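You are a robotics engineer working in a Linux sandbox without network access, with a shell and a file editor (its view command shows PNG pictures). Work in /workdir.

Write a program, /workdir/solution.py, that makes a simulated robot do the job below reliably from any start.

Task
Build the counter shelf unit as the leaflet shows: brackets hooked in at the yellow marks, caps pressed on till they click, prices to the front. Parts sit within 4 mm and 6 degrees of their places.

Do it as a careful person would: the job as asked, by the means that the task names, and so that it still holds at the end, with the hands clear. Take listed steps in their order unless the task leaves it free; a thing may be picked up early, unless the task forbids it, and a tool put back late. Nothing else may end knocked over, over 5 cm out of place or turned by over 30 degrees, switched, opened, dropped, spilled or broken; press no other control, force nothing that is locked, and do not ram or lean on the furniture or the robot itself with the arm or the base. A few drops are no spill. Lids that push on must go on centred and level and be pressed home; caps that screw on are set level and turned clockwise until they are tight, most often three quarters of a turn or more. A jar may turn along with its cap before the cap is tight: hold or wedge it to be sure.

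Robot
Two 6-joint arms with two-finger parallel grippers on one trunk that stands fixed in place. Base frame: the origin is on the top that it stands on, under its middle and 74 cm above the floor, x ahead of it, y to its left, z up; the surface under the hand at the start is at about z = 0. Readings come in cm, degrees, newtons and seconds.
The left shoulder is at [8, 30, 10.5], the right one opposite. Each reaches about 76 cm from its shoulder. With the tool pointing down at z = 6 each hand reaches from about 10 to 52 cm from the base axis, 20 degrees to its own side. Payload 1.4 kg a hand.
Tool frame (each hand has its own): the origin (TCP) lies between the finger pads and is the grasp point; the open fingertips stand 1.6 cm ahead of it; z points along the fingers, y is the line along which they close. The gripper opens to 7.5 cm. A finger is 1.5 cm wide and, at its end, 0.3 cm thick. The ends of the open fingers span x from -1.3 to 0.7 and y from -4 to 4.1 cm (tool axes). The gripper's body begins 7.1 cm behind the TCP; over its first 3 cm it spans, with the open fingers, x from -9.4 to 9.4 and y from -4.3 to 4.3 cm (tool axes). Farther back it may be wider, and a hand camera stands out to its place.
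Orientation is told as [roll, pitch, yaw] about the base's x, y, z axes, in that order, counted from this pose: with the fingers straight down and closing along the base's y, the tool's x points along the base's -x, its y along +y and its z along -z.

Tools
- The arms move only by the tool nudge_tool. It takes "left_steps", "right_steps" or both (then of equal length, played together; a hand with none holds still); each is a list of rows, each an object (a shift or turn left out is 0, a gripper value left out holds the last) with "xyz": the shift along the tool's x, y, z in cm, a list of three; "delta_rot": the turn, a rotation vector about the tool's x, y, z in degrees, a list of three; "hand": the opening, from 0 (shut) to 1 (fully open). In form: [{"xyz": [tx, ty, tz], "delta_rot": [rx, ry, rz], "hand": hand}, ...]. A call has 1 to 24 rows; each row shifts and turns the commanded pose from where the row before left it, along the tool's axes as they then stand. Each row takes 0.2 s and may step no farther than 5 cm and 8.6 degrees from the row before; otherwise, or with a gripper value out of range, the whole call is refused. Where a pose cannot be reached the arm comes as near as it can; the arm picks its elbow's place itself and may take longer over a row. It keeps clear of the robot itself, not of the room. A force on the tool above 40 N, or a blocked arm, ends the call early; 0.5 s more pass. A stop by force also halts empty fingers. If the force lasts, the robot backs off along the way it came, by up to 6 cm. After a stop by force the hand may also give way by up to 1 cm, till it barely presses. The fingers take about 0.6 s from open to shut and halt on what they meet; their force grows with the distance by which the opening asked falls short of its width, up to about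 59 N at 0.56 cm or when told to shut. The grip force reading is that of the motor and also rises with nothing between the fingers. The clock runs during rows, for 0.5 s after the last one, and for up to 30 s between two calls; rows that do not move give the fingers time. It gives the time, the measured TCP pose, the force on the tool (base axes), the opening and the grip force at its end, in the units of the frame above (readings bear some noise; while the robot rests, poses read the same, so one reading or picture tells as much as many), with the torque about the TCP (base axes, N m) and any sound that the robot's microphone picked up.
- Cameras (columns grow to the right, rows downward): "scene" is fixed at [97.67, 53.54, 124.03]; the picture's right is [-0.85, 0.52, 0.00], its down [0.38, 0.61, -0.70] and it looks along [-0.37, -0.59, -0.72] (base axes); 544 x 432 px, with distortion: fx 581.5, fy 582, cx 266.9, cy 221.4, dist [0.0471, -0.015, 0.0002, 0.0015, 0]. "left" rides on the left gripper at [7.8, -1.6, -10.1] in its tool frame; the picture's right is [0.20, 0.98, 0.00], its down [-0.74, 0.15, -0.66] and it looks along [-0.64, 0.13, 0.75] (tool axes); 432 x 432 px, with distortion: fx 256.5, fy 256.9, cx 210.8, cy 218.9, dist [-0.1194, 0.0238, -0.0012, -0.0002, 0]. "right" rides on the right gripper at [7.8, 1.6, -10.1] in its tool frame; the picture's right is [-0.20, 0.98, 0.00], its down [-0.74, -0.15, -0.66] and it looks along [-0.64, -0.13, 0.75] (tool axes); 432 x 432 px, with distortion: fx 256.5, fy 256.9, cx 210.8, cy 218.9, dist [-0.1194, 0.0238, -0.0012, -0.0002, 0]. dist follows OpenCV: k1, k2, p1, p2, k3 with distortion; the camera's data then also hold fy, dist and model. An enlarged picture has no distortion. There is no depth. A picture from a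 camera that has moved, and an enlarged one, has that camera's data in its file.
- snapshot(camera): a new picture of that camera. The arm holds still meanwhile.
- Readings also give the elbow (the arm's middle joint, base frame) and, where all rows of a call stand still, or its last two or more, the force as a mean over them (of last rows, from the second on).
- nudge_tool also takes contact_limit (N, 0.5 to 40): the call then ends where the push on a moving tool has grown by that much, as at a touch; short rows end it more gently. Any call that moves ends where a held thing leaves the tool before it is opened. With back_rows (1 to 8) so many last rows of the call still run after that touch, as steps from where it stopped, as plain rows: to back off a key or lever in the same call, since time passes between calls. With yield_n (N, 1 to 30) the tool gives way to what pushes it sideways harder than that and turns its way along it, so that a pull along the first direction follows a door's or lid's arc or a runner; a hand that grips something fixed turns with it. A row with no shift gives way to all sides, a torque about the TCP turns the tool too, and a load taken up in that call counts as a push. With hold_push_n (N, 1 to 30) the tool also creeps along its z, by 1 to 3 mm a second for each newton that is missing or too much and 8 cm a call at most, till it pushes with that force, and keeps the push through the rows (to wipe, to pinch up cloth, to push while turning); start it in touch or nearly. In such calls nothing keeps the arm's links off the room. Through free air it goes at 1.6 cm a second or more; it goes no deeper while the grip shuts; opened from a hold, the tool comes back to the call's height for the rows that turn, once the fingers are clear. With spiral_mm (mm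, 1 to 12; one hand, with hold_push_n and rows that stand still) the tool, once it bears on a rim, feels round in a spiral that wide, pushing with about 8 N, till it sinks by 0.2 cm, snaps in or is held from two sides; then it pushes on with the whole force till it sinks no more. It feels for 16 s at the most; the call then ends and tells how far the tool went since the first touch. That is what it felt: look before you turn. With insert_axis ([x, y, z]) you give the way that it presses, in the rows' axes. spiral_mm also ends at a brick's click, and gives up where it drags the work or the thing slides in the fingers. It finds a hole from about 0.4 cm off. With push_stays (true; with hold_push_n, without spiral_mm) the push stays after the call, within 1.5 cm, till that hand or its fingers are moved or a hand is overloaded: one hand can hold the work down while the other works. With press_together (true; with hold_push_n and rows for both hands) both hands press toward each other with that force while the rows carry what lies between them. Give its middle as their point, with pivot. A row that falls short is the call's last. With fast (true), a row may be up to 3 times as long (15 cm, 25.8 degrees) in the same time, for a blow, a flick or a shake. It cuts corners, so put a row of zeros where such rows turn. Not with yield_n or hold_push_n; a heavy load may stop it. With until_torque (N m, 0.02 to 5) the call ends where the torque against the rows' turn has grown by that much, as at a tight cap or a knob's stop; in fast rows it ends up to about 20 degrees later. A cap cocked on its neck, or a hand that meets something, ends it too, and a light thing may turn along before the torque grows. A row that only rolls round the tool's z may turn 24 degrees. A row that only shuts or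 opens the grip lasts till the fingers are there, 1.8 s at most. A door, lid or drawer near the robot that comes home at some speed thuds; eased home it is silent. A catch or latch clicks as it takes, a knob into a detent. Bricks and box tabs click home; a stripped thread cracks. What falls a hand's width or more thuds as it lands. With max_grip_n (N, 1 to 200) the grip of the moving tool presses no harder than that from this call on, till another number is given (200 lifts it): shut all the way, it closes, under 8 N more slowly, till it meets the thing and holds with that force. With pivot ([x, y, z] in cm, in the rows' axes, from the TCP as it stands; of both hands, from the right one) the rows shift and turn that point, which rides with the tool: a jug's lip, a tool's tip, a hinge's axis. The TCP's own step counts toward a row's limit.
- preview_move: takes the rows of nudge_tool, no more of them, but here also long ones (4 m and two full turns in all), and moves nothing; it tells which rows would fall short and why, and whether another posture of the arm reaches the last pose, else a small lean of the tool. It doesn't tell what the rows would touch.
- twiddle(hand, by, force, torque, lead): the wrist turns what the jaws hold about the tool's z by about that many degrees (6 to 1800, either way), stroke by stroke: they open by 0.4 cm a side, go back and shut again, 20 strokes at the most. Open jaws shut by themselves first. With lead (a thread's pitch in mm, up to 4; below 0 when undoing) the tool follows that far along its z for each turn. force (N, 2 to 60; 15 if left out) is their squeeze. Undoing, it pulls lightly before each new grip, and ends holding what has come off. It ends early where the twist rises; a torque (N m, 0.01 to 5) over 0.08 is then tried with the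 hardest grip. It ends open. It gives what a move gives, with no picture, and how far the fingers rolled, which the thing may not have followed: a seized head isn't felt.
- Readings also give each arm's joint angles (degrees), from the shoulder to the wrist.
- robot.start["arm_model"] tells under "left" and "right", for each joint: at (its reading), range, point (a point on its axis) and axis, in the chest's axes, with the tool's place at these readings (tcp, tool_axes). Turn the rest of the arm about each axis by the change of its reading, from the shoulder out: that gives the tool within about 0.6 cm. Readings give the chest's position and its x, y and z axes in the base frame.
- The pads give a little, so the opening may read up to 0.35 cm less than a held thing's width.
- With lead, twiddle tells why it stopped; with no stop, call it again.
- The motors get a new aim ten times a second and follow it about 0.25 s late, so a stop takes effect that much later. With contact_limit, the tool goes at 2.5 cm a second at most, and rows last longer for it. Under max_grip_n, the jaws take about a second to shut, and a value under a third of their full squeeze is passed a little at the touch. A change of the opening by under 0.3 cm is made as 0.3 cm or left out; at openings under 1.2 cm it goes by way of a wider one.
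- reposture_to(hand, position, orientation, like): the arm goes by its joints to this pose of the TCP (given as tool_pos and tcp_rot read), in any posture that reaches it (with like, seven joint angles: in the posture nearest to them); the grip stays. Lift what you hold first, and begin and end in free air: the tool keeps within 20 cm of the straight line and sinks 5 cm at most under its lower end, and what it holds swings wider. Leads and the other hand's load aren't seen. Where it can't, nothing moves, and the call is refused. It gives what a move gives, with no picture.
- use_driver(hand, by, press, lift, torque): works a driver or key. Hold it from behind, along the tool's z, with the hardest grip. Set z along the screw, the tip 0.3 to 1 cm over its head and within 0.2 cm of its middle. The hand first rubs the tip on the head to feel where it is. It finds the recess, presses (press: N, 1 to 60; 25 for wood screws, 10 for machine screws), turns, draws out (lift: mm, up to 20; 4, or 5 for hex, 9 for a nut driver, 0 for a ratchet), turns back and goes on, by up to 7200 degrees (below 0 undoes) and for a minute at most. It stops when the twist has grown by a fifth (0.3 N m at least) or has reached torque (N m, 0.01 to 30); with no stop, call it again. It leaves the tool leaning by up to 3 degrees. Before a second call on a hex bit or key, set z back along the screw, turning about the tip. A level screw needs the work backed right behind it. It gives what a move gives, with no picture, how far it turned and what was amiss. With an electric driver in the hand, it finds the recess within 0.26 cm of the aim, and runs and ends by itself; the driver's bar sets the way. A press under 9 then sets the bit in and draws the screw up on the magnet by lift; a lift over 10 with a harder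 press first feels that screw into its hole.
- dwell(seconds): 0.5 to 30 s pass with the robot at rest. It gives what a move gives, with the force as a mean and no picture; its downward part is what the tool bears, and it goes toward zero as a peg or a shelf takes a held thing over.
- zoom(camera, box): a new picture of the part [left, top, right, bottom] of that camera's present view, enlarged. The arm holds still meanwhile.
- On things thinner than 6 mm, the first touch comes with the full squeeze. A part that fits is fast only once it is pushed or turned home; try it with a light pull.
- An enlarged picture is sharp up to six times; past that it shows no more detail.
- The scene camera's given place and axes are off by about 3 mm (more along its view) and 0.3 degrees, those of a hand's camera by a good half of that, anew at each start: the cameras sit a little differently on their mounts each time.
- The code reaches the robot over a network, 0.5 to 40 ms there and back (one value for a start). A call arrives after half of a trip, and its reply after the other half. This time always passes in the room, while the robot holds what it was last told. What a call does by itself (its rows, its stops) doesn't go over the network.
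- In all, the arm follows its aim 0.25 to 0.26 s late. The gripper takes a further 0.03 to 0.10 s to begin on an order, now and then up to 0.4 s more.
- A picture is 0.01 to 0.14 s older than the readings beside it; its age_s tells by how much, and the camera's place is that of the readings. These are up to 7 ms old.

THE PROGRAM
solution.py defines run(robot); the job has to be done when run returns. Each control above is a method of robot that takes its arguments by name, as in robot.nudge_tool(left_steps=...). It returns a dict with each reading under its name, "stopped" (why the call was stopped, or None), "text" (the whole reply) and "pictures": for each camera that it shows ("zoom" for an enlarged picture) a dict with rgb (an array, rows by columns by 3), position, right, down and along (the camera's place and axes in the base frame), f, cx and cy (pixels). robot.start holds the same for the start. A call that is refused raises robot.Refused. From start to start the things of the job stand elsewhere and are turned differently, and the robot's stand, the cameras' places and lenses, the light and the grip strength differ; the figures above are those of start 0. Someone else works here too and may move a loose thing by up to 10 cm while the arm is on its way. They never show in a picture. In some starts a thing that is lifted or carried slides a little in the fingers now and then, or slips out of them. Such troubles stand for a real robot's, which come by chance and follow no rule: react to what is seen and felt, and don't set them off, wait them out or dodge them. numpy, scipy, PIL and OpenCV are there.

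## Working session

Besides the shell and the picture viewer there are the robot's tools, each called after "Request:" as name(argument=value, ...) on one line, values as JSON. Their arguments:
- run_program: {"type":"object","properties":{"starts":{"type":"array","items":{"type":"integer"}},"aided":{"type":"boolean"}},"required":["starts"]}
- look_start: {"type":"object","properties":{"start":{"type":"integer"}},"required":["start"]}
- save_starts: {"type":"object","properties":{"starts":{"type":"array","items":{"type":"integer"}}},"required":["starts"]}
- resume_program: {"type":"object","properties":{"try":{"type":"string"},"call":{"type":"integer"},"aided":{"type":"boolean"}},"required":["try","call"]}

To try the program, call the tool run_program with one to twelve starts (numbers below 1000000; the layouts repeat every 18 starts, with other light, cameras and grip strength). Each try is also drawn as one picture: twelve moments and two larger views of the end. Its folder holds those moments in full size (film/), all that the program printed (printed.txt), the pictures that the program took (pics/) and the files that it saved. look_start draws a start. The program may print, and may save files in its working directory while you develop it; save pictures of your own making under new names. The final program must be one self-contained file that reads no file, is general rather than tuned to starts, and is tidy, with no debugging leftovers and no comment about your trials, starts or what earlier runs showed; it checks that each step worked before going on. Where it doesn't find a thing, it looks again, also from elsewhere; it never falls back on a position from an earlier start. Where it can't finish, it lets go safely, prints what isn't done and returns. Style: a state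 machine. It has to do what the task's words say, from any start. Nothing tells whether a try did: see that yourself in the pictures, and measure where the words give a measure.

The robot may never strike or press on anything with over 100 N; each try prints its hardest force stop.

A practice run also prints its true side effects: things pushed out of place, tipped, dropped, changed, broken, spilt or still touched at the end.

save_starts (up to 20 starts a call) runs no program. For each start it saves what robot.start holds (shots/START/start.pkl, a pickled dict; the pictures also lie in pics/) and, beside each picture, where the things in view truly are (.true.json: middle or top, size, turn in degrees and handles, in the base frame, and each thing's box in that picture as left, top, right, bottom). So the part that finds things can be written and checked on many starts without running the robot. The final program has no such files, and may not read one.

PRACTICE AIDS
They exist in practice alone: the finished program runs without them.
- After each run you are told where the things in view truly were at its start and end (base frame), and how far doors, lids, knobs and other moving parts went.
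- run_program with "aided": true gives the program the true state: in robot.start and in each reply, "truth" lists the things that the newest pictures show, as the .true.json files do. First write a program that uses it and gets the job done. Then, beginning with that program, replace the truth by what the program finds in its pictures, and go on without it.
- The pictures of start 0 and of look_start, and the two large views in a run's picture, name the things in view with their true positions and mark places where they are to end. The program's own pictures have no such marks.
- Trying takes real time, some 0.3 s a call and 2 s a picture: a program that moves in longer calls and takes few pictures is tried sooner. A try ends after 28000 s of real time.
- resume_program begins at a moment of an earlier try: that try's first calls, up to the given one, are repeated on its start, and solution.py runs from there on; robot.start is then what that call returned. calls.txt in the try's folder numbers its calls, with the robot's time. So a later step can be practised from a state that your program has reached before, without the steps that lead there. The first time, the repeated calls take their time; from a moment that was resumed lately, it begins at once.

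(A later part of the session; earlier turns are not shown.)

```bash
cd /workdir && cat src/45_search.py src/50_plan.py src/60_motion.py
```

```text
# ---------------------------------------------------------------- searching a picture for a thing

def unexplained(world, view, width):
    """A mask of the view, without the arms and without the edges of known things."""
    mask = np.ones(view.rgb.shape[:2], np.float32)
    spots = [(pixel, width) for pixel in Outline(world, view, world.things(), 3).pixels]
    for hand in SIDE:
        centres, radii = world.arm(hand)
        centres = carry(inv(world.pose(view.camera)), centres)
        spots += [(view.pixels(c), view.focal[0] * r / c[2]) for c, r in zip(centres, radii) if c[2] > r + 4]
    for pixel, radius in spots:
        cv2.circle(mask, tuple(pixel.round().astype(int).tolist()), int(radius + 0.5), 0, -1)
    return mask


def edge_field(view, mask, pixels):
    """For a grid on a level plane, the edge through each cell: a complex number with twice the angle of its normal."""
    image = view.colours(pixels)
    slope = cv2.Sobel(image, cv2.CV_32F, 0, 1, scale=1 / 8) + 1j * cv2.Sobel(image, cv2.CV_32F, 1, 0, scale=1 / 8)
    square = (slope ** 2).sum(2)
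    a, b, power = (cv2.GaussianBlur(v, (0, 0), 1.0) for v in (square.real, square.imag, (np.abs(slope) ** 2).sum(2)))
    free = cv2.remap(mask, *np.moveaxis(pixels.astype(np.float32), 2, 0), cv2.INTER_LINEAR)
    return (free * (a + 1j * b) / (cv2.dilate(power, None) + (3 * view.grain + 0.03 * image.mean(2)) ** 2)).astype(np.complex64)


def level_edges(shapes, eye, spacing):
    """Points along the level edges that the eye sees of some shapes, and the edges' directions as complex numbers."""
    rows = []
    for shape, T in shapes:
        tangents = shape.tangents @ T[:3, :3].T
        keep = shape.facing(carry(inv(T), eye)) & (np.abs(tangents[:, 2]) < 0.9) & (shape.rank % int(spacing / Shape.STEP) == 0)
        rows.append(np.c_[carry(T, shape.points[keep]), carry(T, (shape.points + 0.02 * shape.outward)[keep]), tangents[keep]])
    rows = np.concatenate(rows)
    for shape, T in shapes:
        rows = rows[~shape.hides(carry(inv(T), eye), carry(inv(T), rows[:, 3:6]))]
    points, tangents = rows[:, :3], rows[:, 6:]
    run = unit(tangents - (points - eye) * tangents[:, 2:] / (points - eye)[:, 2:])
    return points, run[:, 0] + 1j * run[:, 1]


def likely_poses(world, view, members, rests, middle, span, count=5):
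    """Scores and poses for a thing, with the members that ride on it, in one of its resting poses within the span of a point."""
    name, camera = next(iter(members)), world.pose(view.camera)
    size = norm(shape_of(name).high - shape_of(name).low)
    cell = np.clip(size / 100, 0.12, 0.4)
    rim, cells = int((size + 8) / cell), int(span / cell)
    line = cell * np.arange(-cells - rim, cells + rim + 1)
    grid = box(middle[0] + line, middle[1] + line, (0,)).reshape(len(line), len(line), 3)
    mask = unexplained(world, view, 0.3 * view.focal[0] / norm(camera[:3, 3] - middle) + 1)
    places = grid[rim:rim + 2 * cells + 1:2, rim:rim + 2 * cells + 1:2]
    in_reach = (np.min([norm(places - mount(hand)[:3, 3]) for hand in SIDE], 0) < 78) & (places[..., 0] > -5)
    fields, found = {}, []
    widest = 30 if name == 'leaflet' else 180  # the leaflet faces away from the wall
    for rest, yaw in itertools.product(rests, np.arange(-widest, widest, np.clip(90 / size, 2, 30))):
        T = turn(2, yaw) @ rest
        shapes = [(shape_of(part), T @ home) for part, home in members.items()]
        points, runs = level_edges(shapes, camera[:3, 3] - (*middle[:2], 0), 4 * cell)
        ways = (np.real((runs * np.exp(-1j * np.radians(yaw))) ** 2) > -0.9).astype(int)
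        scores, counts = np.zeros((2, cells + 1, cells + 1), np.complex64), np.bincount(ways, minlength=2) + 2
        for (i, j, k), run, way in zip(np.round(points / cell).astype(int) + (rim, rim, 0), runs, ways):
            if k not in fields:
                fields[k] = edge_field(view, mask, view.pixels(carry(inv(camera), grid + k * cell * UP)))
            scores[way] -= fields[k][i:i + 2 * cells + 1:2, j:j + 2 * cells + 1:2] * np.complex64(run ** -2)
        score = np.float32(scores.real.sum(0) / counts.sum() + (scores.real / counts[:, None, None]).min(0)) * in_reach
        peaks = np.argwhere((score == cv2.dilate(score, np.ones((9, 9)))) & (score > 0.7 * score.max()))
        found += [(score[tuple(peak)], at(*places[tuple(peak)]) @ T) for peak in peaks]
    poses, marks = [], shape_of(name).middle if name.startswith('cap') else shape_of(name).bounds
    for score, T in sorted(found, key=lambda item: -item[0]):
        if len(poses) < count and all(np.max(norm(carry(T, marks) - carry(other, marks))) > 2.5 for _, other in poses):
            poses.append((score, T))
    return poses


def standing_out(world, view, name):
    """How cleanly a thing's silhouette parts its own colour from that of the ground, up to 1."""
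    camera = inv(world.pose(name)) @ world.pose(view.camera)
    colours = view.image[::3, ::3]
    pixels = 3 * box(*map(range, colours.shape[:2]), (0,))[:, 1::-1]
    far = carry(camera, 500 * np.c_[(pixels - view.centre) / view.focal, np.ones(len(pixels))])
    mask = shape_of(name).hides(camera[:3, 3], far).reshape(colours.shape[:2]).astype(np.uint8)
    brush = np.ones([int(0.4 * view.focal[0] / norm(camera[:3, 3])) * 2 + 3] * 2, np.uint8)
    inner, outer = colours[mask > cv2.erode(mask, brush)], colours[mask < cv2.dilate(mask, brush)]
    if not len(inner) or not len(outer):
        return 0.0
    own, ground = np.median(colours[mask > 0], 0), np.median(outer, 0)
    return np.mean(norm(inner - own) < norm(inner - ground)) - np.mean(norm(outer - own) < norm(outer - ground))


# ---------------------------------------------------------------- keeping clear

def fill_with_balls(shape, T):
    """Balls that fill a shape in the pose T."""
    balls = []
    for low, high in shape.blocks:
        radius = (high - low).min() / 2
        rows = [np.linspace(a + radius, b - radius, int((b - a - 2 * radius) / 1.8 + 1.99)) for a, b in zip(low, high)]
        balls += [(*centre, radius) for centre in carry(T, box(*rows))]
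    return np.array(balls)


class Space:
    """The room as one arm meets it, with what that hand carries. Alone, it meets only the other arm's shoulder."""

    def __init__(self, world, hand, opening=None, ignore=(), alone=False, floor=0):
        self.hand, self.floor = hand, floor
        self.balls = arm_balls(hand, world.opening[hand] if opening is None else opening)
        self.balls[6][:, 3] -= (1 - norm(self.balls[6][:, :3]) / 10).clip(0, 0.8)  # the fingertips need less room
        names = [name for name in world.things() if name not in ignore]
        load = [fill_with_balls(shape_of(name), world.value[name]) for name in names if world.parent[name] == hand]
        self.balls[6] = np.concatenate([self.balls[6]] + load)
        self.things = [(shape_of(name), world.pose(name)) for name in names if world.parent[name] != hand]
        centres, radii = world.arm(OTHER[hand])
        self.other = (centres[:1], radii[:1] + 2) if alone else (centres, radii + (radii > 2))

    def clearance(self, q, enough=2.5):
        """The least gap, up to enough, for each of the postures; three degrees to a joint's limit count as a cm."""
        q = np.atleast_2d(q)
        centres, radii = place_balls(self.balls, link_poses(q, self.hand))
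        gaps = np.minimum(centres[..., 2] - radii - self.floor, enough)
        lows, highs = np.moveaxis(centres, 2, 0) - radii - enough, np.moveaxis(centres, 2, 0) + radii + enough

        def close_to(points, margin=0):
            return np.nonzero(((lows < points.max(0)[:, None, None] + margin) & (highs > points.min(0)[:, None, None] - margin)).all(0))

        for shape, T in self.things:
            near = close_to(carry(T, shape.extent))
            if len(near[0]):
                gaps[near] = np.minimum(gaps[near], shape.distance(carry(inv(T), centres[near])) - radii[near[1]])
        near = close_to(self.other[0], self.other[1].max())
        if len(near[0]):
            gaps[near] = np.minimum(gaps[near], (cdist(centres[near], self.other[0]) - self.other[1]).min(1) - radii[near[1]])
        upper, gripper = len(self.balls[1]), len(self.balls[6])
        own = norm(centres[:, :upper:2, None] - centres[:, None, -gripper:]) - radii[:upper:2, None] - radii[-gripper:]
        return np.minimum.reduce([gaps[:, 2:].min(1), own.min((1, 2)) - 0.5, joint_margin(q) / 3])

    def room(self, ways, enough=2.5):
        """The least gap along each of the ways; a way is a row of tool poses."""
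        q = posture(ways, self.hand)
        gaps = np.minimum(joint_margin(q).min(-1) / 3, enough)
        for k in range(q.shape[-2]):
            live = gaps > 0
            if live.any():
                gaps[live] = np.minimum(gaps[live], self.clearance(q[live][:, k], enough))
        return gaps

    def way_out(self, T, length=5.0):
        """The end of the clearest straight way back from the tool pose T."""
        back, side = -T[:3, 2], T[:3, 0]
        directions = unit(np.array([back, back + UP, UP] + [back + share * side for share in (-2, -1, -0.5, 0.5, 1, 2)]))
        shares = np.linspace(0.1, 1, 8)
        ways = np.array([[at(*d * length * share) @ T for share in shares] for d in directions])
        gaps = self.clearance(posture(ways, self.hand).reshape(-1, 6)).reshape(len(ways), -1)
        return ways[np.argmax(gaps.min(1).round(1) + 0.3 * gaps[:, -1].round(1) + 0.1 * gaps.mean(1)), -1]

    def route(self, start, goal, wanted=2.5):
        """Postures from start to goal with straight, clear ways between them, or None."""
        ends = np.array([start, goal])
        at_ends = self.clearance(ends) - 0.15

        def advance(a, b):
            way = np.linspace(a, b, int(np.abs(b - a).max() / 2) + 2)
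            need = np.minimum((at_ends + 0.04 * np.abs(way[:, None] - ends).max(2)).min(1), wanted)
            for k in range(0, len(way), 16):
                blocked = np.flatnonzero(self.clearance(way[k:k + 16], wanted) < need[k:k + 16])
                if len(blocked):
                    return way[max(k + blocked[0] - 2, 0)], False
            return b, True

        if advance(start, goal)[1]:
            return [start, goal]
        trees = [[(start, None)], [(goal, None)]]
        for attempt in range(1200):
            aim = (ends[attempt // 2 % 2] + RNG.normal(size=6) * RNG.choice([10, 25, 50])).clip(LOW + 6, HIGH - 6)
            for tree in trees[::1 if attempt % 2 else -1]:
                node = min(tree, key=lambda n: norm(n[0] - aim))
                aim, arrived = advance(node[0], aim)
                if not arrived and norm(aim - node[0]) < 1:
                    break
                tree.append((aim, node))
            if arrived:
                break
        else:
            return None
        path = []
        for node in (trees[1][-1][1], trees[0][-1]):
            while node:
                path.append(node[0])
                node = node[1]
            path.reverse()
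        for _ in range(60):
            if len(path) < 3:
                break
            i, j = sorted(RNG.choice(len(path) - 1, 2, replace=False))
            a, b = (path[k] + RNG.random() * (path[k + 1] - path[k]) for k in (i, j))
            if advance(a, b)[1]:
                path[i + 1:j + 1] = [a, b]
        return path


def postures_to_see(world, hand, target, distance, floor=0):
    """Free postures in which the hand's camera has the target in view at about that distance."""
    q = RNG.uniform(LOW + 12, HIGH - 12, (60000, 6))
    q[:, 0] = posture(at(*target), hand)[0] + RNG.uniform(-45, 45, len(q))
    seen = inv(tool_pose(q, hand) @ HAND_CAMERA[hand])[:, :3] @ np.r_[target, 1]
    aimed = unit(seen) @ (0, -0.3, 0.954) > 0.96
    q = q[aimed][np.argsort(np.abs(norm(seen[aimed]) - distance))[:150]]
    gaps = Space(world, hand).clearance(q, 4) + np.minimum(tool_pose(q, hand)[:, 2, 3] - floor, 0)
    return q[gaps > gaps.max() - 0.7]


# ---------------------------------------------------------------- moving and looking

FRICTION = np.array([0.2, 0.1, 0.1, 0.2, 0.3, 0.28])  # degrees that a joint trails its order
LOAD_FRICTION = np.array([0, 0.07, 0.075, 0.27, 0.1, 0])  # and more for each N m that it bears
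COMPLIANCE = np.degrees(0.01 / np.array([80, 80, 80, 12, 12, 12]))  # degrees per N cm
MOST_STRAIN = 17  # a joint that is held back by much more than this counts as blocked
SHAKE = np.array([1, 1, -1, 1, -1, 1])


class Trouble(Exception):
    """A step did not go as it should."""


def read_joints(reply, hand):
    """The joint readings, sharpened by the finer reading of the tool's pose."""
    j, s = reply[hand + '_joint angles'], -SIDE[hand]
    q = np.array([s * j[0], j[1], j[3], j[4], s * (j[5] - 90), s * j[6]])
    roll, pitch, yaw = reply[hand + '_tcp_rot']
    fine = posture(at(*reply[hand + '_tool_pos']) @ turn(2, yaw) @ turn(1, pitch) @ turn(0, roll) @ DOWN, hand)
    return fine if np.abs(fine - q).max() < 1.5 else q


def row_lengths(postures, hand):
    """The steps between postures, as shares of what one row may do."""
    steps = np.diff(tool_pose(postures, hand), axis=0)
    turns = np.degrees(norm(steps[:, :3, :3].reshape(-1, 9)) / np.sqrt(2))
    return np.maximum.reduce([norm(steps[:, :3, 3]) / 4, turns / 8.4, np.abs(np.diff(postures, axis=0)).max(1) / 10])


def strained(hand, poses, force):
    """The postures to order, so that the tool in each of these poses pushes with that force."""
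    q = posture(poses, hand)
    work = tool_pose(q[:, None] + np.r_[np.zeros((1, 6)), np.eye(6)], hand)[..., :3, 3] @ force
    return q + COMPLIANCE * np.degrees(work[:, 1:] - work[:, :1])


def force_at(point, force):
    return np.r_[np.cross(point, force), force]


class Rig:
    """The robot's controls, in terms of joint angles, and the world's record of where the arms are."""

    def __init__(self, robot):
        self.robot, self.world, self.order, self.clicked = robot, World(), {}, False
        self.sag, self.push = dict.fromkeys(SIDE, np.zeros(6)), dict.fromkeys(SIDE, np.zeros(6))
        scene = robot.start['pictures']['scene']
        self.world.put('scene camera', axes_pose(*(scene[k] for k in ('position', 'right', 'down', 'along'))),
                       spread(0.3, 0.3, 0.3, 0.6))
        self.lens = {camera: View(camera + ' camera', picture) for camera, picture in robot.start['pictures'].items()}
        for hand in SIDE:
            self.world.put(hand + ' error', JOINT_ERROR, JOINT_ERROR_SPREAD)
            self.world.put(hand + ' play', np.zeros(6), PLAY)
            self.world.put(hand + ' camera', HAND_CAMERA[hand], spread(0.2, 0.2, 0.15, 0.25), hand)
            self.world.joints[hand] = self.order[hand] = read_joints(robot.start, hand)
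        self.take(robot.start)

    def take(self, reply):
        self.reply = reply
        for hand in SIDE:
            q = read_joints(reply, hand)
            self.world.fade(hand + ' play', np.exp(-np.abs(q - self.world.joints[hand]).max() / 25), PLAY)
            self.world.joints[hand], self.world.opening[hand] = q, reply[hand + '_opening']
        return reply

    def call(self, control, **arguments):
        try:
            reply = getattr(self.robot, control)(**arguments)
        except self.robot.Refused as refusal:
            raise Trouble(f'{control} was refused: {refusal}') from refusal
        self.clicked |= any(line.startswith('heard') and ('snap' in line or 'click' in line) for line in reply['text'].splitlines())
        return reply

    def true_joints(self, hand):
        return self.world.true_joints(hand, self.world.joints[hand])

    def anchor(self, hand, q):
        """Order a posture close by outright, so that the rows after it count from a known pose."""
        T, s = tool_pose(q, hand), -SIDE[hand]
        angles = Rotation.from_matrix((T @ DOWN)[:3, :3]).as_euler('xyz', degrees=True)
        like = np.array([s * q[0], q[1], 0, q[2], q[3], s * q[4] + 90, s * q[5]])
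        self.take(self.call('reposture_to', hand=hand, position=T[:3, 3].tolist(), orientation=angles.tolist(), like=like.tolist()))
        self.order[hand] = q

    def send(self, hand, rows):
        reply = self.take(self.call('nudge_tool', **{hand + '_steps': rows}))
        if reply['stopped'] or 'out of reach' in reply['text']:
            self.order[hand], self.push[hand] = self.world.joints[hand], np.zeros(6)
            if not reply['stopped']:
                self.anchor(hand, self.world.joints[hand] + self.sag[hand])
            raise Trouble(f'the {hand} arm stopped: {reply["stopped"] or "out of reach"}')

    def play(self, hand, postures):
        """Order the postures, one row for each unless the step is too long for a row."""
        postures = np.vstack([self.order[hand], np.clip(postures, LOW + 0.3, HIGH - 0.3)])
        counts = row_lengths(postures, hand).astype(int) + 1
        postures = np.concatenate([np.linspace(a, b, n + 1)[1:] for a, b, n in zip(postures, postures[1:], counts)])
        for batch in np.array_split(postures, -(-len(postures) // 24)):
            poses = tool_pose(np.vstack([self.order[hand], batch]), hand)
            steps = [unscrew(inv(a) @ b).tolist() for a, b in zip(poses, poses[1:])]
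            self.order[hand] = batch[-1]
            self.send(hand, [{'delta_rot': step[:3], 'xyz': step[3:]} for step in steps])

    def drive(self, hand, path, pace=0.9, space=None, push=None, shake=0.0, sway=np.zeros((1, 6))):
        """Take the arm through true postures, ordering each joint ahead by its sag and its friction.

        It slows down where the space is tight. A push (torque about the origin, force) is built up on the way,
        and the pushes of sway are added to it by turns.
        """
        path = [self.true_joints(hand), *path]
        fine = np.concatenate([np.linspace(a, b, int(np.abs(b - a).max()) + 2) for a, b in zip(path, path[1:])])
        if space:
            pace = pace * (space.clearance(fine[1:], 4) / 4).clip(0.2)
        count = np.r_[0, np.cumsum(row_lengths(fine, hand) / pace + 1e-9)]
        times = np.linspace(0, count[-1], max(int(count[-1]) + 1, len(sway)) + 1)[1:]
        rows = np.stack([np.interp(times, count, column) for column in fine.T], 1)
        last, orders, before = self.world.joints[hand], [], self.push[hand]
        self.push[hand] = np.zeros(6) if push is None else push
        for k, q in enumerate(rows):
            poses = link_poses(q, hand)
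            aim = 2 * q - self.world.true_joints(hand, q)
            aim += q - self.world.true_joints(hand, aim)
            friction = FRICTION + LOAD_FRICTION * np.abs(weight_torques(poses))
            wrench = before + (self.push[hand] - before) * min((k + 1) / min(len(rows), 4), 1)
            for name in self.world.riders(hand):
                wrench = wrench + force_at(carry(poses[6] @ self.world.value[name], shape_of(name).middle), WEIGHTS[kind_of(name)] * UP)
            rest = aim + self.sag[hand] + COMPLIANCE * np.degrees(wrench @ joint_twists(poses))
            orders.append(rest + COMPLIANCE * np.degrees(sway[k % len(sway)] @ joint_twists(poses))
                          + friction * (np.tanh((aim - last) / 0.04) + shake * SHAKE * (-1) ** k))
            last = aim
        self.play(hand, orders + [orders[-1], rest])
        return last - self.world.joints[hand]

    def glide(self, hand, T, pace=0.25, pivot=np.eye(4), **options):
        """Move the tool to T so that the pivot, a pose in the tool's axes, goes straight."""
        start = self.world.pose(hand) @ pivot
        path = posture(np.array([between(start, T @ pivot, share) for share in np.linspace(0, 1, 11)[1:]]) @ inv(pivot), hand)
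        if joint_margin(path).min() < -4:
            raise Trouble(f'the {hand} arm cannot reach')
        return self.drive(hand, path, pace, **options)

    def settle(self, hand, T, points=((0, 0, 0),), within=0.1):
        """In free air, bring the tool to T, till these points of it are that close to their places."""
        for gain in (0.7, 0.5, 0.4, 0.4, 0.3, 0.3):
            if norm(carry(T, points) - carry(self.world.pose(hand), points)).max() < within:
                break
            self.sag[hand] = self.sag[hand] + gain * self.glide(hand, T).clip(-1, 1)

    def travel(self, hand, q):
        """Go to the posture q round whatever is in the way."""
        space = Space(self.world, hand)
        path = space.route(self.true_joints(hand), q) or space.route(self.true_joints(hand), q, 1.0)
        if not path:
            raise Trouble(f'the {hand} arm has no clear way')
        self.sag[hand] = (self.sag[hand] + 0.7 * self.drive(hand, path[1:], space=space)).clip(-4, 4)

    def grip(self, hand, opening):
        if abs(opening - self.world.opening[hand]) > 0.25:
            self.send(hand, [{'hand': float(min(opening / 7.5, 1))}] * 3)

    def snapshot(self, camera):
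        return View(camera + ' camera', self.call('snapshot', camera=camera)['pictures'][camera])

    def zoom(self, camera, points, rim=10):
        """An enlarged view of the points."""
        lens = self.lens[camera]
        pixels = lens.pixels(carry(inv(self.world.pose(camera + ' camera')), points)).clip(0, lens.size)
        low, high = pixels.min(0) - rim, pixels.max(0) + rim
        half = lens.size / 2 * np.clip(((high - low) / lens.size).max(), 1 / 6, 0.99)
        middle = np.clip((low + high) / 2, half, lens.size - 1 - half)
        corners = [int(v) for v in np.r_[middle - half, middle + half]]
        return View(camera + ' camera', self.call('zoom', camera=camera, box=corners)['pictures']['zoom'])
```

```bash
cd /workdir && cat src/70_grasp.py src/72_pass.py src/75_site.py; cat sol; cat lg; cat tr; cat v; ls dev; cat solution.py
```

```text
# ---------------------------------------------------------------- where the parts go and how to hold them

def hook_way(z):
    return [(3.0, 0, z + 0.9), (1.15, 0, z + 0.9), (1.3, 0, z)]


# In the leaflet's order: what bears each part, and its way in the bearers' axes from free air to its seat.
UPRIGHTS = ('upright 1', 'upright 2')
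STEPS = {
    **{f'upright {k + 1}': (('base',), [(-6.2, y, 5.7), (-6.2, y, 0.6)]) for k, y in enumerate((-11, 11))},
    **{f'panel {k + 1}': (UPRIGHTS, [(-0.76, 0, 26.6), (-0.76, 0, 4.48 + 7 * k)]) for k in range(3)},
    **{f'cap {k + 1}': ((UPRIGHTS[k],), [(0, 0, 27.5), (0, 0, 26)]) for k in range(2)},
}
for tier, height in ((1, 10.26), (2, 22.26)):
    STEPS.update({f'bracket {2 * tier - 1 + k}': ((UPRIGHTS[k],), hook_way(height)) for k in range(2)})
    STEPS[f'shelf {tier}'] = (f'bracket {2 * tier - 1}', f'bracket {2 * tier}'), [(5.55, 0, 1.6), (5.33, 0, 0)]
    STEPS[f'rail {tier}'] = (f'shelf {tier}',), [(4.98, 0, 5.6), (4.98, 0, 3.35)]

LIFT = {'upright': 6, 'panel': 7.5, 'cap': 3, 'bracket': 4, 'shelf': 4, 'rail': 4}
WIDTHS = {'base': (4.5, 27, 5), 'rack': (25, 5, 4), 'upright': (2.6, 2.8, 27), 'panel': (0.3, 20.4, 7), 'cap': (2.95, 2.95, 1.5),
          'bracket': (12, 0.3, 2.14), 'shelf': (0.25, 0.25, 0.25), 'rail': (0.92, 23.6, 2.6)}  # between the pads, along each axis
SYMMETRY = {'panel': (0, 180), 'cap': range(0, 360, 15)}


def way_of(world, name):
    """The poses that a part goes through to its seat, as its bearers now stand."""
    bearers, offsets = STEPS[name]
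    poses = [world.pose(bearer) for bearer in bearers]
    if len(poses) == 1:
        return np.array([poses[0] @ at(*offset) for offset in offsets])
    ends = zip(carry(poses[0], offsets), carry(poses[1], offsets))
    return np.array([axes_pose((a + b) / 2, np.cross(unit(b - a), UP), unit(b - a), UP) for a, b in ends])


def sits_right(world, name, leeway=1.0):
    miss = unscrew(inv(way_of(world, name)[-1]) @ world.pose(name))
    return norm(miss[3:]) < 0.35 * leeway and norm(miss[:2 if name.startswith('cap') else 3]) < 5 * leeway


PAD = at(0.1, 0, 0.9)  # the middle of the pads, in the tool's axes


def pinches(points, yaws, tilts, roll=0):
    return [(*point, roll, yaw, tilt) for point in points for yaw in yaws for tilt in tilts]


class Grasps:
    """Tool poses in a part's axes: the pads at a point, the fingers rolled about x, turned about z and then tilted."""

    def __init__(self, kind, best, rows):
        shape, rows = SHAPES[kind], np.array(rows, float)
        poses = turn(0, rows[:, 3]) @ turn(2, rows[:, 4]) @ turn(1, -rows[:, 5]) @ DOWN
        poses[:, :3, 3] = rows[:, :3]
        self.kind, self.turns, poses = kind, turn(2, np.array(SYMMETRY.get(kind, [0]))), poses @ inv(PAD)
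        bodies = [hand_balls('right', self.opening(T))[:-2 * len(FINGER)] for T in poses]
        clear = [(shape.distance(carry(T, body[:, :3])) - body[:, 3]).min() > 0.5 for T, body in zip(poses, bodies)]
        self.poses, self.rows = poses[clear], rows[clear]
        self.flaw = 0.004 * norm(self.rows[:, :3] - best) ** 2 + 0.0005 * np.abs(self.rows[:, 5]) + 0.003 * self.rows[:, 3]

    def width(self, grasps):
        return np.array(WIDTHS[self.kind])[np.abs(grasps[..., :3, 1]).argmax(-1)]

    def opening(self, grasps):
        return np.clip(1.3 * self.width(grasps) + 0.8, 1.5, 7.5)

    def room(self, world, hand, name, way, poses=None):
        """For each grasp, the room that the arm has along a way of the part, and the part's best turn about its own axis."""
        poses = self.poses if poses is None else poses
        gaps, openings = np.zeros((len(poses), len(self.turns))), self.opening(poses)
        for opening in set(openings):
            ways = np.array(way) @ self.turns[:, None] @ poses[openings == opening, None, None]
            gaps[openings == opening] = Space(world, hand, opening, [name], alone=True).room(ways)
        return gaps.max(1), self.turns[gaps.argmax(1)]


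ALL_ROUND = range(-180, 180, 10)
GRASPS = {kind: Grasps(kind, *family) for kind, family in {
    'base': ((-6.24, 0, 3.7), pinches([(-6.24, y, 3.7) for y in (-11.5, -8, -4, 0, 4, 8, 11.5)], (90, 270), range(-60, 61, 10))),
    'rack': ((0, 8.17, 3.3), pinches([(x, 8.17, 3.3) for x in range(-9, 10, 3)], (0, 180), range(-30, 31, 15))),
    'upright': ((0, 0, 12), pinches([(0, 0, z) for z in (10, 14, 18, 22)], (0, 90, 180, 270), range(-110, 111, 10))),
    'panel': ((0, 0, 5.7), pinches([(0, y, 5.7) for y in np.r_[-7.5:-5.5:0.25, -5:9]], (270,), range(-60, 71, 5))),
    'cap': ((0, 0, 1), pinches([(0, 0, 1.0)], (0,), range(-45, 61, 5))),
    'bracket': ((5, 0, -2), pinches([(x, 0, -0.8) for x in (2.5, 4, 6, 7, 8, 9, 10)] + [(2.5, 0, -2.5), (4, 0, -2.5), (5.3, 0, -2.4),
                                    (6.5, 0, -2), (2, 0, -4.2)], (0, 180), ALL_ROUND) + pinches([(10.7, 0, -0.47)], (0, 180), ALL_ROUND, 90)),
    'shelf': ((4.98, 0, 1.4), pinches([(4.98, y, 1.4) for y in range(-8, 9, 2)], (90, 270), range(-50, 66, 5))),
    'rail': ((0, 0, 0), pinches([(0, y, -0.2) for y in range(-8, 9, 2)], (90, 270), range(-50, 66, 5))),
}.items()}


def room_to_fit(world, hand, name, poses=None):
    *way, last, seat = way_of(world, name)
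    way += [between(last, seat, share) for share in np.linspace(0, 1, int(norm((seat - last)[:3, 3]) / 9) + 2)]
    return GRASPS[kind_of(name)].room(world, hand, name, way, poses)


def room_to_pick(world, hand, name, poses=None):
    T = world.pose(name)
    return GRASPS[kind_of(name)].room(world, hand, name, [T, at(z=LIFT[kind_of(name)]) @ T], poses)


# ---------------------------------------------------------------- passing a part from hand to hand

PASSING_COST = 0.3


def cramp(room):
    """The cost of working with so little room."""
    return np.where(room > 0.1, np.exp(-2 * np.maximum(room, 0)), np.inf)


def passing_costs(grasps, hand, own, others):
    """The cost of passing a part from each of this hand's grasps to each of the other hand's."""
    mine, theirs = ([place_balls({0: hand_balls(h, grasps.opening(T))}, [T]) for T in poses]
                    for h, poses in ((hand, own), (OTHER[hand], others)))
    centres, radii = map(np.concatenate, zip(*mine))
    gaps = [((cdist(centres, balls[0]) - balls[1]).min(1) - radii).reshape(len(own), -1).min(1) for balls in theirs]
    return cramp(np.array(gaps).T - 0.3) + PASSING_COST


class Outlook:
    """For each hand and grasp, the cost of bringing a part to its seat with up to two passes between the hands."""

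    def __init__(self, world, name):
        self.grasps = GRASPS[kind_of(name)]
        self.costs = {hand: cramp(room_to_fit(world, hand, name)[0]) + self.grasps.flaw for hand in SIDE}
        for _ in range(2):
            self.costs = {hand: np.minimum(costs, self.passes(hand, self.grasps.poses)[1].min(1) + self.grasps.flaw)
                          for hand, costs in self.costs.items()}

    def passes(self, hand, own, count=40):
        """The other hand's best grasps, and the cost of going on by them from each of these."""
        best = np.argsort(self.costs[OTHER[hand]] + RNG.uniform(0, 0.3, len(self.grasps.poses)))[:count]
        return self.grasps.poses[best], passing_costs(self.grasps, hand, own, self.grasps.poses[best]) + self.costs[OTHER[hand]][best]


def meeting_pose(world, name, grasp):
    """A pose of the held part, in free air, at which the other hand can take it by that grasp, or None."""
    giver, grasps, count = world.parent[name], GRASPS[kind_of(name)], 40000
    poses = np.tile(np.eye(4), (count, 1, 1))
    poses[:, :3, :3] = Rotation.from_quat(RNG.normal(size=(count, 4))).as_matrix()
    middles = RNG.uniform((20, -25, 14), (50, 25, 50), (count, 3))
    poses[:, :3, 3] = middles - poses[:, :3, :3] @ shape_of(name).middle
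    holds = {giver: inv(world.value[name]), OTHER[giver]: grasp}
    ways = {hand: poses[:, None] @ np.array([T, T @ at(z=-5)]) for hand, T in holds.items()}
    ease = np.min([joint_margin(posture(way, hand)).min(1) for hand, way in ways.items()], 0)
    best = np.argsort(0.2 * middles[:, 2] - np.minimum(ease, 20))[:200]
    room = np.min([Space(world, hand, grasps.opening(holds[hand]), [name] * (hand != giver), alone=True).room(way[best], 4)
                   for hand, way in ways.items()], 0)
    for k in best[room > max(room.max() - 1, 1.5)]:
        (a, a_radii), (b, b_radii) = (
            place_balls(arm_balls(hand, grasps.opening(holds[hand])), link_poses(posture(way[k, 0], hand), hand)) for hand, way in ways.items())
        both = a_radii[:, None] + b_radii
        if (cdist(a, b) - both - 1.5 * (both > 5)).min() > 0.3:
            return poses[k]
    return None


# ---------------------------------------------------------------- where to build

SITE = at(20)  # midway between the arms, where both reach all of the unit


def ground_gap(poses, shape, T):
    """The gap on the table between the base, in each of these poses, and a shape in the pose T."""
    own, other = box(*zip(SHAPES['base'].low[:2], SHAPES['base'].high[:2]), (0,)), carry(T, shape.bounds)
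    gaps = []
    for frame in (poses, np.broadcast_to(flat(T), poses.shape)):
        a, b = (inv(frame) @ P @ np.c_[points, np.ones(len(points))].T for P, points in ((poses, own), (np.eye(4), other)))
        gaps.append(np.maximum(a.min(-1) - b.max(-1), b.min(-1) - a.max(-1))[..., :2].max(-1))
    return np.max(gaps, 0)


def cheapest_cells(tolls, start, goal):
    """The cheapest chain of neighbouring cells through a grid of tolls, or None."""
    steps = box(*[(-1, 0, 1)] * 3).astype(int)
    costs = np.full(tolls.shape, 1e9)
    costs[goal] = 0
    for _ in range(sum(tolls.shape)):
        costs = np.minimum(costs, tolls + grey_erosion(costs, structure=-norm(steps).reshape(3, 3, 3)))
    costs, cells = np.pad(costs, 1, constant_values=1e9), [np.array(start)]
    while tuple(cells[-1]) != goal:
        ahead = costs[tuple((cells[-1] + steps + 1).T)] + norm(steps)
        if ahead.min() > 1e8:
            return None
        cells.append(cells[-1] + steps[ahead.argmin()])
    return cells


def way_to_site(world):
    """How far the rack must give, and the poses by which the base then slides to its site."""
    start, rack = world.pose('base'), world.pose('rack')
    yaws = np.linspace(yaw_of(start), 0, int(abs(yaw_of(start)) / 3) + 2)
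    xs, ys = np.arange(19.5, max(start[0, 3] + 5, 25), 0.5), np.linspace(1.2 * start[1, 3], 0, int(abs(start[1, 3]) * 1.6) + 2)
    poses = np.array([[at(x, y) for y in ys] for x in xs]) @ turn(2, yaws)[:, None, None]
    fixed = np.min([ground_gap(poses, shape_of(name), world.pose(name)) - name.startswith('mount') for name in world.things()
                    if not {name, world.parent[name]} & {'base', 'rack', 'wall'}], 0)
    goal = (len(yaws) - 1, np.abs(xs - SITE[0, 3]).argmin(), len(ys) - 1)
    for margin, shift in itertools.product((1.0, 0.2), range(14)):
        gaps = np.minimum(fixed, ground_gap(poses, SHAPES['rack'], rack @ at(shift)))
        needed = np.minimum(margin, np.minimum(norm(poses[..., :2, 3] - start[:2, 3]) - 2, norm(poses[..., :2, 3] - poses[goal][:2, 3])) / 8)
        cells = cheapest_cells(np.where(gaps > needed, 6 / gaps.clip(0.1, 3), 1e9),
                               (0, np.abs(xs - start[0, 3]).argmin(), np.abs(ys - start[1, 3]).argmin()), goal)
        if cells:
            return shift, [poses[tuple(cell)] for cell in cells[:0:-3][::-1]]
    raise Trouble('there is no room to slide the base')
#!/bin/bash
# usage: sol 'options' ['extra code']
cat > /workdir/solution.py <<F
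import sys;sys.path.insert(0,'/workdir/dev')
from har import *
$2
def run(robot):
    sys.stdout=open('log.txt','w',1)
    go(robot,$1)
F
#!/bin/bash
# usage: lg [run]  prints the log
d=$(ls -d /workdir/runs/${1}* | tail -1); echo $d; cut -c1-220 $d/log.txt
#!/bin/bash
# usage: tr run  prints troubles
for d in /workdir/runs/${1}*; do echo "## $(basename $d)"; awk '/^==/{s=$2" "$4" "$5} /^[a-zA-Z]/||/^  !/||/search/{ if(!/search/||s!~/^0 /) if (!/heard: snap/) print s": "$0}' $d/log.txt | tr -d "[]'" | cut -c1-${3:-170} | head -n ${2:-25}; done
#!/usr/bin/env python
import sys,glob
sys.path.insert(0,'/workdir/dev')
from PIL import Image
import numpy as np
d=glob.glob('/workdir/runs/%s*'%sys.argv[1])[0];ims=[]
for a in sys.argv[2:]:
    f=sorted(glob.glob(f'{d}/v{int(a):03d}*.jpg'))[0] if a.isdigit() else sorted(glob.glob(f'{d}/{a}*'))[0]
    ims.append(Image.open(f).convert('RGB'))
x=y=h=0;pos=[]
for i in ims:
    if x and x+i.width>1750: x=0;y+=h;h=0
    pos.append((x,y));x+=i.width;h=max(h,i.height)
W=Image.new('RGB',(max(p[0]+i.width for p,i in zip(pos,ims)),y+h))
for p,i in zip(pos,ims): W.paste(i,p)
s=min(1,(1.1e6/W.width/W.height)**.5);W.resize((int(W.width*s),int(W.height*s)),Image.LANCZOS).save('/workdir/tmp/a.png')
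T2.npy
__pycache__
aid.py
armfit.py
ba.py
cad.py
dim.json
ed.py
ex.py
f_22.8_-36.5.pkl
f_22.8_-41.5.pkl
f_27.8_-21.5.pkl
f_27.8_-26.5.pkl
f_27.8_-31.5.pkl
f_27.8_-36.5.pkl
f_32.8_-36.5.pkl
feas.py
har.py
kin.py
kin0.py
lib.py
lim.py
meas.py
mock.py
o0
o1
old_site.py
s2.py
sites.py
study.py
t.py
t10.py
t11.py
t2.py
t3.py
t4.py
t5.py
t6.py
t7.py
t8.py
t9.py
track.py
vw.py
import sys;sys.path.insert(0,'/workdir/dev')
from har import *

def run(robot):
    sys.stdout=open('log.txt','w',1)
    go(robot,)
```

```bash
cd /workdir && cat dev/har.py dev/aid.py dev/ed.py; cat dev/mock.py | head -120; ./tr 043; ls runs | tail -8; ls runs/043_start19 | head -30
```

```text
# development harness: logging, checkpoints, resume
import lib
from aid import *
import traceback
OPT=dict(truth=False,stop=lambda job,state:False,fits=True,moves=True,recover=True)
class Count:
    def __init__(s,robot,n): s.__dict__.update(robot=robot,n=n,truth={})
    def __getattr__(s,k):
        f=getattr(s.robot,k)
        if k in('start','Refused'): return f
        def g(**kw):
            s.n+=1;r=f(**kw)
            extra=[l[:200] for l in r['text'].split('\n') if l and 'joints allow' not in l and 'stop' not in l[:8] and not l.startswith(('time_s','left_','right_','chest','truth','picture'))] if k not in('zoom','snapshot') else []
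            if r['stopped'] or extra: print('  !',s.n,r['stopped'],extra)
            return r
        return g
J=[None]
def f2(v): return ' '.join('%.2f'%x for x in np.ravel(v))
def patch():
    fit0,rec0=lib.fit,lib.recognise;S=[]
    def fit(*a,**k): S.append(fit0(*a,**k));return S[-1]
    def recognise(w,views,names,*a,**kw):
        S.clear();who=names[0] if len(names)==1 else views[0].camera;before=w.pose(who);ok=rec0(w,views,names,*a,**kw);n=J[0].robot.n
        if OPT.get('quiet'): return ok
        if len(names)==1 or (len(S)>1 and S[0]) or 0<S[0]<.8 or OPT.get('all'): print('  see',n,who,f2(S),'moved '+f2(unscrew(inv(before)@w.pose(who))) if ok else 'FAILED')
        if OPT['fits'] and (len(names)==1 or n<45): tile([overlay(w,v,kit(w),1.3) for v in views],3,'v%03d.jpg'%n)
        return ok
    lib.fit,lib.recognise=fit,recognise
    g0=Rig.glide
    def glide(s,hand,T,*a,**kw):
        r=g0(s,hand,T,*a,**kw);E=s.world.pose(hand)
        if OPT['moves'] and sys._getframe(1).f_code.co_name not in OPT.get('mute',('settle','slide','back_up','let_go','advance','press')): print('   gl',s.robot.n,sys._getframe(1).f_code.co_name,hand[0],'err',f2((E-T)[:3,3]),'|',f2(T[:3,:3]@unscrew(inv(T)@E)[:3]),'F',wrench(s,hand)[:3].round(),'' if kw.get('push') is None else kw['push'][3:].round(1))
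        if sys._getframe(1).f_code.co_name in('advance','press'):
            n=s.todo[0];print('   ',sys._getframe(1).f_code.co_name[:3],s.robot.n,'F%.1f'%norm(s.push[hand][3:]),'part',f2(unscrew(inv(way_of(s.world,n)[-1])@s.world.pose(n))[[3,4,5]]),'|',' '.join('%.1f'%x for x in unscrew(inv(way_of(s.world,n)[-1])@s.world.pose(n))[:3]))
        return r
    Rig.glide=glide
    p0=Rig.grip
    def grip(s,hand,o):
        p0(s,hand,o)
        if o==0: print('  grip',s.robot.n,hand,s.world.opening[hand],s.reply[hand+'_grasp_force'])
    Rig.grip=grip
    s0=Eyes.search
    def search(s,cam,members,*a):
        S.clear();r=s0(s,cam,members,*a);n=next(iter(members));print('  search',s.robot.n,cam,n,f2(S),xyy(s.world.pose(n)) if r else 'NONE');return r
    Eyes.search=search
    r0=Hands.reach
    def reach(s,hand,name,grasp,*a,**k):
        G=GRASPS[kind_of(name)];print('  reach',hand,name,G.rows[np.abs(G.poses-grasp).sum((1,2)).argmin()],posture(s.world.pose(name)@grasp,hand).round());return r0(s,hand,name,grasp,*a,**k)
    Hands.reach=reach
def key(reply): return 'st_%.1f_%s.pkl'%(reply['time_s'],'_'.join('%.0f'%v for v in reply['right_tool_pos']))
def go(robot,**opt):
    OPT.update(opt);patch()
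    if robot.start['time_s']>0:
        f=glob.glob('/workdir/runs/%s/**/c%d_*.pkl'%OPT['resume'],recursive=True);f=sorted(f,key=lambda x:int(x.split('_')[-2]))[OPT.get('nth',-1)]
        job=Job.__new__(Job);d,name,n=pickle.load(open(f,'rb'));job.__dict__.update(d);job.robot=Count(robot,n);state=getattr(job,OPT.get('state',name))
        print('resumed',f,robot.start['time_s'],job.reply['time_s']);job.take(robot.start)
    else:
        job=Job(Count(robot,0));state=job.survey
        if OPT['truth']: Job.find_kit=lambda s:from_truth(s.world,which(robot))
    J[0]=job;k=0;seen=[]
    if 'first' in OPT: OPT['first'](job)
    while state:
        k+=1;print('==',job.robot.n,state.__name__,job.todo[:1],'t%.0f'%job.reply['time_s'],flush=True)
        d={a:b for a,b in job.__dict__.items() if a!='robot'};d['reply']={a:b for a,b in job.reply.items() if a!='pictures'}
        for v in job.lens.values(): v.rgb=v.image=None
        pickle.dump((d,state.__name__,job.robot.n),open('c%d_%d_%s.pkl'%(job.robot.n,k,state.__name__.replace('_','')),'wb'))
        seen.append((state.__name__,len(job.todo)))
        if OPT['stop'](job,state.__name__): break
        try: state=job.attempt(state) if OPT['recover'] else state()
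        except Exception: print('FAILED',[(f.name,f.lineno) for f in traceback.extract_tb(sys.exc_info()[2])][1:],repr(sys.exc_info()[1]));break
    print('END',job.todo,job.faults)
    if 'last' in OPT: OPT['last'](job)
import sys
# development only: a world from the true places
from lib import *
KIND={'shelf unit base':'base','slotted upright':'upright','back panel':'panel','shelf bracket':'bracket','small shelf':'shelf','price rail':'rail','post cap':'cap'}
def truth_things(start):
    out=[]
    for c in ('scene','left','right'):
        for t in json.load(open(f'/workdir/shots/{start%18}/pics/000_{c}.true.json'))['things']:
            if t['name'] in KIND and not any(u['centre']==t['centre'] for u in out): out.append(t)
    return out
LEAF=[(-1.7,1.9,-1.6),(0,.7,-.5),(-3.3,-1.9,-.7),(1.4,-.5,-.1),(1,-.8,-1.1),(1.1,-1.8,-.2),(-1,2,-3.5),(-1.1,.3,1.2),(3.2,-.6,-1),(1.1,-1.6,1.4),(-2.5,2,-1.9),(-1.3,.6,.3),(-2.6,2.5,4),(-3.1,1.9,-6.7),(-1,-1.1,-2.6),(-1.6,2.9,2.5),(-3,.4,-.5),(-4.3,-1.9,-5.4)]
def from_truth(w,start):
    T={}
    for t in truth_things(start): T.setdefault(KIND[t['name']],[]).append(at(*t['centre'][:2])@turn(2,t['yaw']-90))
    for k in T: T[k].sort(key=lambda M:-M[1,3])
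    w.put('base',T['base'][0],spread(0,.3,.05,0))
    w.put('rack',T['panel'][-1]@turn(2,-90)@at(0,9),spread(0,.3,.1,0))
    w.put('tray',T['bracket'][-1]@at(-5,11.35),spread(0,.3,.1,0))
    for n,(par,H) in HOMES.items(): w.put(n,H,spread(1,.3,.05,.02),par)
    for k,M in enumerate(T['shelf']): w.put(f'shelf {k+1}',M@at(z=1.45),spread(0.2,1,.4,0.1))
    for k,M in enumerate((T.get('cap',[])*2)[:2]): w.put(f'cap {k+1}',M@at(z=.5),spread(0,0,.1,0))
    K=w.pose('rack')@at(-8.7,-26.6);K=at(*K[:2,3])
    for n,M in dict(leaflet=K@at(-9.5,-36)@at(*LEAF[start%18][:2])@turn(2,LEAF[start%18][2]),pole=at(),clutter=K@at(10,62),wall=at(),**{'mount '+h:flat(mount(h)) for h in SIDE}).items(): w.put(n,M,np.zeros(6))
def kit(w): return [n for n in w.things() if kind_of(n) not in ('leaflet','pole','clutter','wall','mount')]
def lookq(rig,h,space,tgt,dist,rng,n=3000,margin=7,clear=4):
    d=unit(rng.normal(size=(n,3)));d[:,2]=np.abs(d[:,2]);eye=tgt+d*dist
    x=unit(np.cross(d,rng.normal(size=(n,3))));T=np.tile(np.eye(4),(n,1,1));T[:,:3,0]=x;T[:,:3,2]=-d;T[:,:3,1]=np.cross(-d,x);T[:,:3,3]=eye
    q=posture(T@turn(0,-20)@inv(HAND_CAMERA[h]),h);q=q[joint_margin(q)>margin][:200]
    if len(q): q=q[space.clearance(q,clear)>=clear]
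    return q
def which(robot):
    p=robot.start['pictures']['scene']['position']
    return min(range(18),key=lambda s:norm(p-pickle.load(open(f'/workdir/shots/{s}/start.pkl','rb'))['pictures']['scene']['position']))
def world(st):
    s=pickle.load(open(f'/workdir/shots/{st}/start.pkl','rb'));w=Rig(type('R',(),{'start':s})).world;from_truth(w,st);return w
def poly(name,T):
    s=shape_of(name);return carry(T,[(s.low[0],s.low[1],0),(s.high[0],s.low[1],0),(s.high[0],s.high[1],0),(s.low[0],s.high[1],0)])[:,:2]
def draw(w,name='',s=3,way=()):
    im=np.full((75*s,120*s,3),255,np.uint8)
    px=lambda P:np.c_[(25-P[:,1])*s,(65-P[:,0])*s].astype(np.int32)
    for T in way: cv2.polylines(im,[px(poly('base',T))],True,(200,200,255),1,cv2.LINE_AA)
    for n in w.things():
        if n not in('wall','clutter'): cv2.polylines(im,[px(poly(n,w.pose(n)))],True,(0,0,200) if n=='base' else (0,0,0),1,cv2.LINE_AA)
    cv2.fillPoly(im,[px(carry(w.pose('base'),[(-7.5,-12.4,0),(-4.9,-12.4,0),(-4.9,12.4,0),(-7.5,12.4,0)]))],(0,0,200));cv2.putText(im,name,(5,15),0,.45,(200,0,0))
    return im
def xyy(T): return '(%.1f %.1f %.1f)'%(T[0,3],T[1,3],yaw_of(T))
def wrench(rig,h): return np.r_[rig.reply[h+'_contact_force'],rig.reply[h+'_ft_torque']]
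def why(w,h,T,opening,ignore=()):
    s=Space(w,h,opening,ignore,alone=True);q=posture(T,h);c,r=place_balls(s.balls,link_poses(q,h))
    lab=[(k,tuple(b[:3].round(1).tolist())) for k,B in s.balls.items() for b in B]
    o=sorted((round(float((d:=shape_of(n).distance(carry(inv(w.pose(n)),c))-r).min()),2),n,lab[d.argmin()]) for n in w.things() if n not in ignore and w.parent[n]!=h)
    return q.round(),round(float(joint_margin(q))),o[:2]
def built(st,upto,site=None):
    S={}
    for c in 'abcd': S.update(pickle.load(open(f'/workdir/tmp/site{c}.pkl','rb')))
    w=world(st);site=S[st][0] if site is None else site;sh=shifts_needed(w,site[None])[0];w.value['base']=site
    for (n,d),s in zip(ASIDE.items(),sh): w.value[n]=w.value[n]@at(*np.multiply(d,min(s,4)))
    for name in STEPS:
        if name==upto: break
        w.value[name],w.parent[name]=way_of(w,name)[-1],None
    return w
import glob
def sub(mod,*pairs):
    f=glob.glob(f'/workdir/src/{mod}*')[0] if mod[0].isdigit() else '/workdir/'+mod
    s=open(f).read()
    for a,b in zip(pairs[::2],pairs[1::2]):
        if isinstance(a,tuple):
            i=s.index(a[0]);j=s.index(a[1],i+1) if a[1] else len(s);s=s[:i]+b+s[j:]
        else:
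            assert s.count(a)==1,(s.count(a),a);s=s.replace(a,b)
    open(f,'w').write(s)
# development only: the plan run through without physics or pictures
import sys,lib,traceback
from aid import *
lib.fit=lambda w,v,names,**k:1.
class Mock(Job):
    rows=0
    def anchor(s,h,q): s.world.joints[h]=s.order[h]=q
    def play(s,h,P):
        s.rows+=len(P)+2.5;q=s.aim
        for k in range(3): q=q+s.aim-s.world.true_joints(h,q)
        s.world.joints[h]=s.order[h]=np.clip(q,LOW,HIGH)
    def drive(s,h,path,*a,**k): s.aim=path[-1];return Job.drive(s,h,path,*a,**k)
    def grip(s,h,o): s.world.opening[h]=o
    def take_hold(s,h,name,g): s.world.opening[h]=GRASPS[kind_of(name)].width(g)
    def zoom(s,*a,**k): s.pics+=1
    snapshot=zoom
    def align(s,*a,**k): return True
    def take_stock(s): pass
    def call(s,*a,**k): pass
    def press(s): s.clicked=True;return Job.press(s)
    def find_kit(s): from_truth(s.world,s.st)
if __name__=='__main__':
  for st in map(int,sys.argv[1:]):
    job=Mock(type('R',(),{'start':pickle.load(open(f'/workdir/shots/{st}/start.pkl','rb')),'Refused':KeyError}));job.st=st;job.pics=0;state=job.survey;t=time.process_time();log=''
    while state:
        log+={'pick':' '+''.join(x[0] for x in ''.join(job.todo[:1]).split()),'hand_over':'+','move_base':'M','clear_way':'C','back_up':'B','return_rack':' R'}.get(state.__name__,'')
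        try: state=state()
        except Trouble as e: log+=f' {state.__name__}: {e}';pickle.dump(job.world,open('/workdir/tmp/mock%d.pkl'%st,'wb'));break
    print(st,log,job.faults,'| %.0f s, %d pics, cpu %.0f'%(job.rows*.2,job.pics,time.process_time()-t),flush=True)
## 043_start19
144 upright 1: seat: the upright 1 does not go in
402 cap 2: pick: the cap 2 is not where it was thought to be
414 cap 2:   search 418 scene cap 2 0.94 0.88 (46.1 -26.9 147.5)
414 cap 2:   search 420 scene cap 2 0.94 0.88 (46.1 -26.8 -139.1)
503 bracket 1: seat: the bracket 1 does not go in
525 bracket 1: seat: the bracket 1 does not go in
549 bracket 1: seat: the bracket 1 does not go in
570 bracket 1: seat: the bracket 1 does not go in
727 rail 1:   ! 734 None the left upper arm leant on something, up to 8 N
727 rail 1:   ! 735 None the left upper arm leant on something, up to 4 N
727 rail 1:   ! 738 None the left upper arm leant on something, up to 4 N
727 rail 1:   ! 742 None the left upper arm leant on something, up to 7 N
744 rail 1:   ! 745 None the left forearm leant on something, up to 8 N
744 rail 1:   ! 746 None the left forearm leant on something, up to 7 N
988 rail 2: seat: the rail 2 does not go in
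1009 rail 2: seat: the rail 2 does not go in
1068  t1520: END  
## 043_start21
85 upright 1: move_base: the base is not where it was thought to be
100 upright 1: move_base: the base is not where it was thought to be
110 upright 1: move_base: the base is not where it was thought to be
124 upright 1: move_base: the base is not where it was thought to be
136 upright 1: move_base: the base is not where it was thought to be
148 upright 1: move_base: the base is not where it was thought to be
156 upright 1:   search 165 scene shelf 2 0.96 0.90 0.80 0.81 0.81 (31.9 -78.1 90.3)
165 upright 1: move_base: the base is not where it was thought to be
177 upright 1: move_base: the base is not where it was thought to be
188 upright 1: END upright 1, upright 2, panel 1, panel 2, panel 3, cap 1, cap 2, bracket 1, bracket 2, shelf 1, rail 1, bracket 3, bracket 4, shelf 2, rail 2 
## 043_start27
74 upright 1:   ! 86 stopped in row 4 (left hand): the arm was blocked; the commanded pose is now the measured one 
74 upright 1: move_base: the left arm stopped: stopped in row 4 (left hand): the arm was blocked; the commanded pose is now the measured one
86 upright 1:   search 93 scene base 0.90 0.98 (24.6 -20.4 2.1)
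93 upright 1:   ! 107 stopped in row 6 (left hand): the arm was blocked; the commanded pose is now the measured one 
93 upright 1: move_base: the left arm stopped: stopped in row 6 (left hand): the arm was blocked; the commanded pose is now the measured one
112 upright 1:   ! 133 None "left hand out of reach, approached as far as the arm can: row 3 (row 3: the arm would meet the robots body; short by 0.8 cm and 1.0 degrees)"
112 upright 1: move_base: the left arm stopped: out of reach
134 upright 1:   search 140 scene base 0.98 0.98 (20.3 -4.4 0.3)
253 upright 2:   search 260 scene shelf 1 0.89 0.87 0.92 0.79 0.75 0.73 (38.7 -56.2 90.8)
319 panel 1: offer: the left arm cannot reach
323 panel 1: bring: the panel 1 cannot be passed on
325 panel 1: bring: the panel 1 cannot be passed on
327 panel 1: bring: the panel 1 cannot be passed on
329 panel 1: bring: the panel 1 cannot be passed on
331 panel 1: bring: the panel 1 cannot be passed on
333 panel 1: bring: the panel 1 cannot be passed on
335 panel 1: bring: the panel 1 cannot be passed on
337 panel 1: bring: the panel 1 cannot be passed on
339 panel 1: END panel 1, panel 2, panel 3, cap 1, cap 2, bracket 1, bracket 2, shelf 1, rail 1, bracket 3, bracket 4, shelf 2, rail 2 
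## 043_start36
84 upright 1:   ! 97 None "right hand out of reach, approached as far as the arm can: row 3 (row 3: the arm would meet the robots body; short by 1.5 cm and 3.0 degrees)"
84 upright 1: move_base: the right arm stopped: out of reach
98 upright 1:   search 104 scene base 0.95 0.98 (29.8 -34.5 4.1)
249 panel 1: seat: the panel 1 does not go in
278 panel 1: bring: the panel 1 is not where it was thought to be
280 panel 1: bring: the panel 1 is not where it was thought to be
282 panel 1: bring: the panel 1 is not where it was thought to be
284 panel 1: bring: the panel 1 is not where it was thought to be
286 panel 1: bring: the panel 1 is not where it was thought to be
288 panel 1: bring: the panel 1 is not where it was thought to be
290 panel 1: bring: the panel 1 is not where it was thought to be
292 panel 1: bring: the panel 1 is not where it was thought to be
294 panel 1: END panel 1, panel 2, panel 3, cap 1, cap 2, bracket 1, bracket 2, shelf 1, rail 1, bracket 3, bracket 4, shelf 2, rail 2 
042_start21
042_start24
042_start27
042_start35
043_start19
043_start21
043_start27
043_start36
c0_1_survey.pkl
c1009_135_seat.pkl
c1015_136_recover.pkl
c1016_137_bring.pkl
c1018_138_offer.pkl
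c1036_139_seat.pkl
c1040_140_press.pkl
c1045_141_release.pkl
c1049_142_returnrack.pkl
c1067_143_returnrack.pkl
c1068_144_finish.pkl
c116_6_movebase.pkl
c116_7_backup.pkl
c116_8_pick.pkl
c132_9_bring.pkl
c134_10_offer.pkl
c144_11_seat.pkl
c156_12_recover.pkl
c157_13_bring.pkl
c159_14_offer.pkl
c170_15_seat.pkl
c180_16_press.pkl
c185_17_release.pkl
c189_18_pick.pkl
c201_19_bring.pkl
c203_20_offer.pkl
c210_21_seat.pkl
c215_22_press.pkl
c220_23_release.pkl
c224_24_pick.pkl
```

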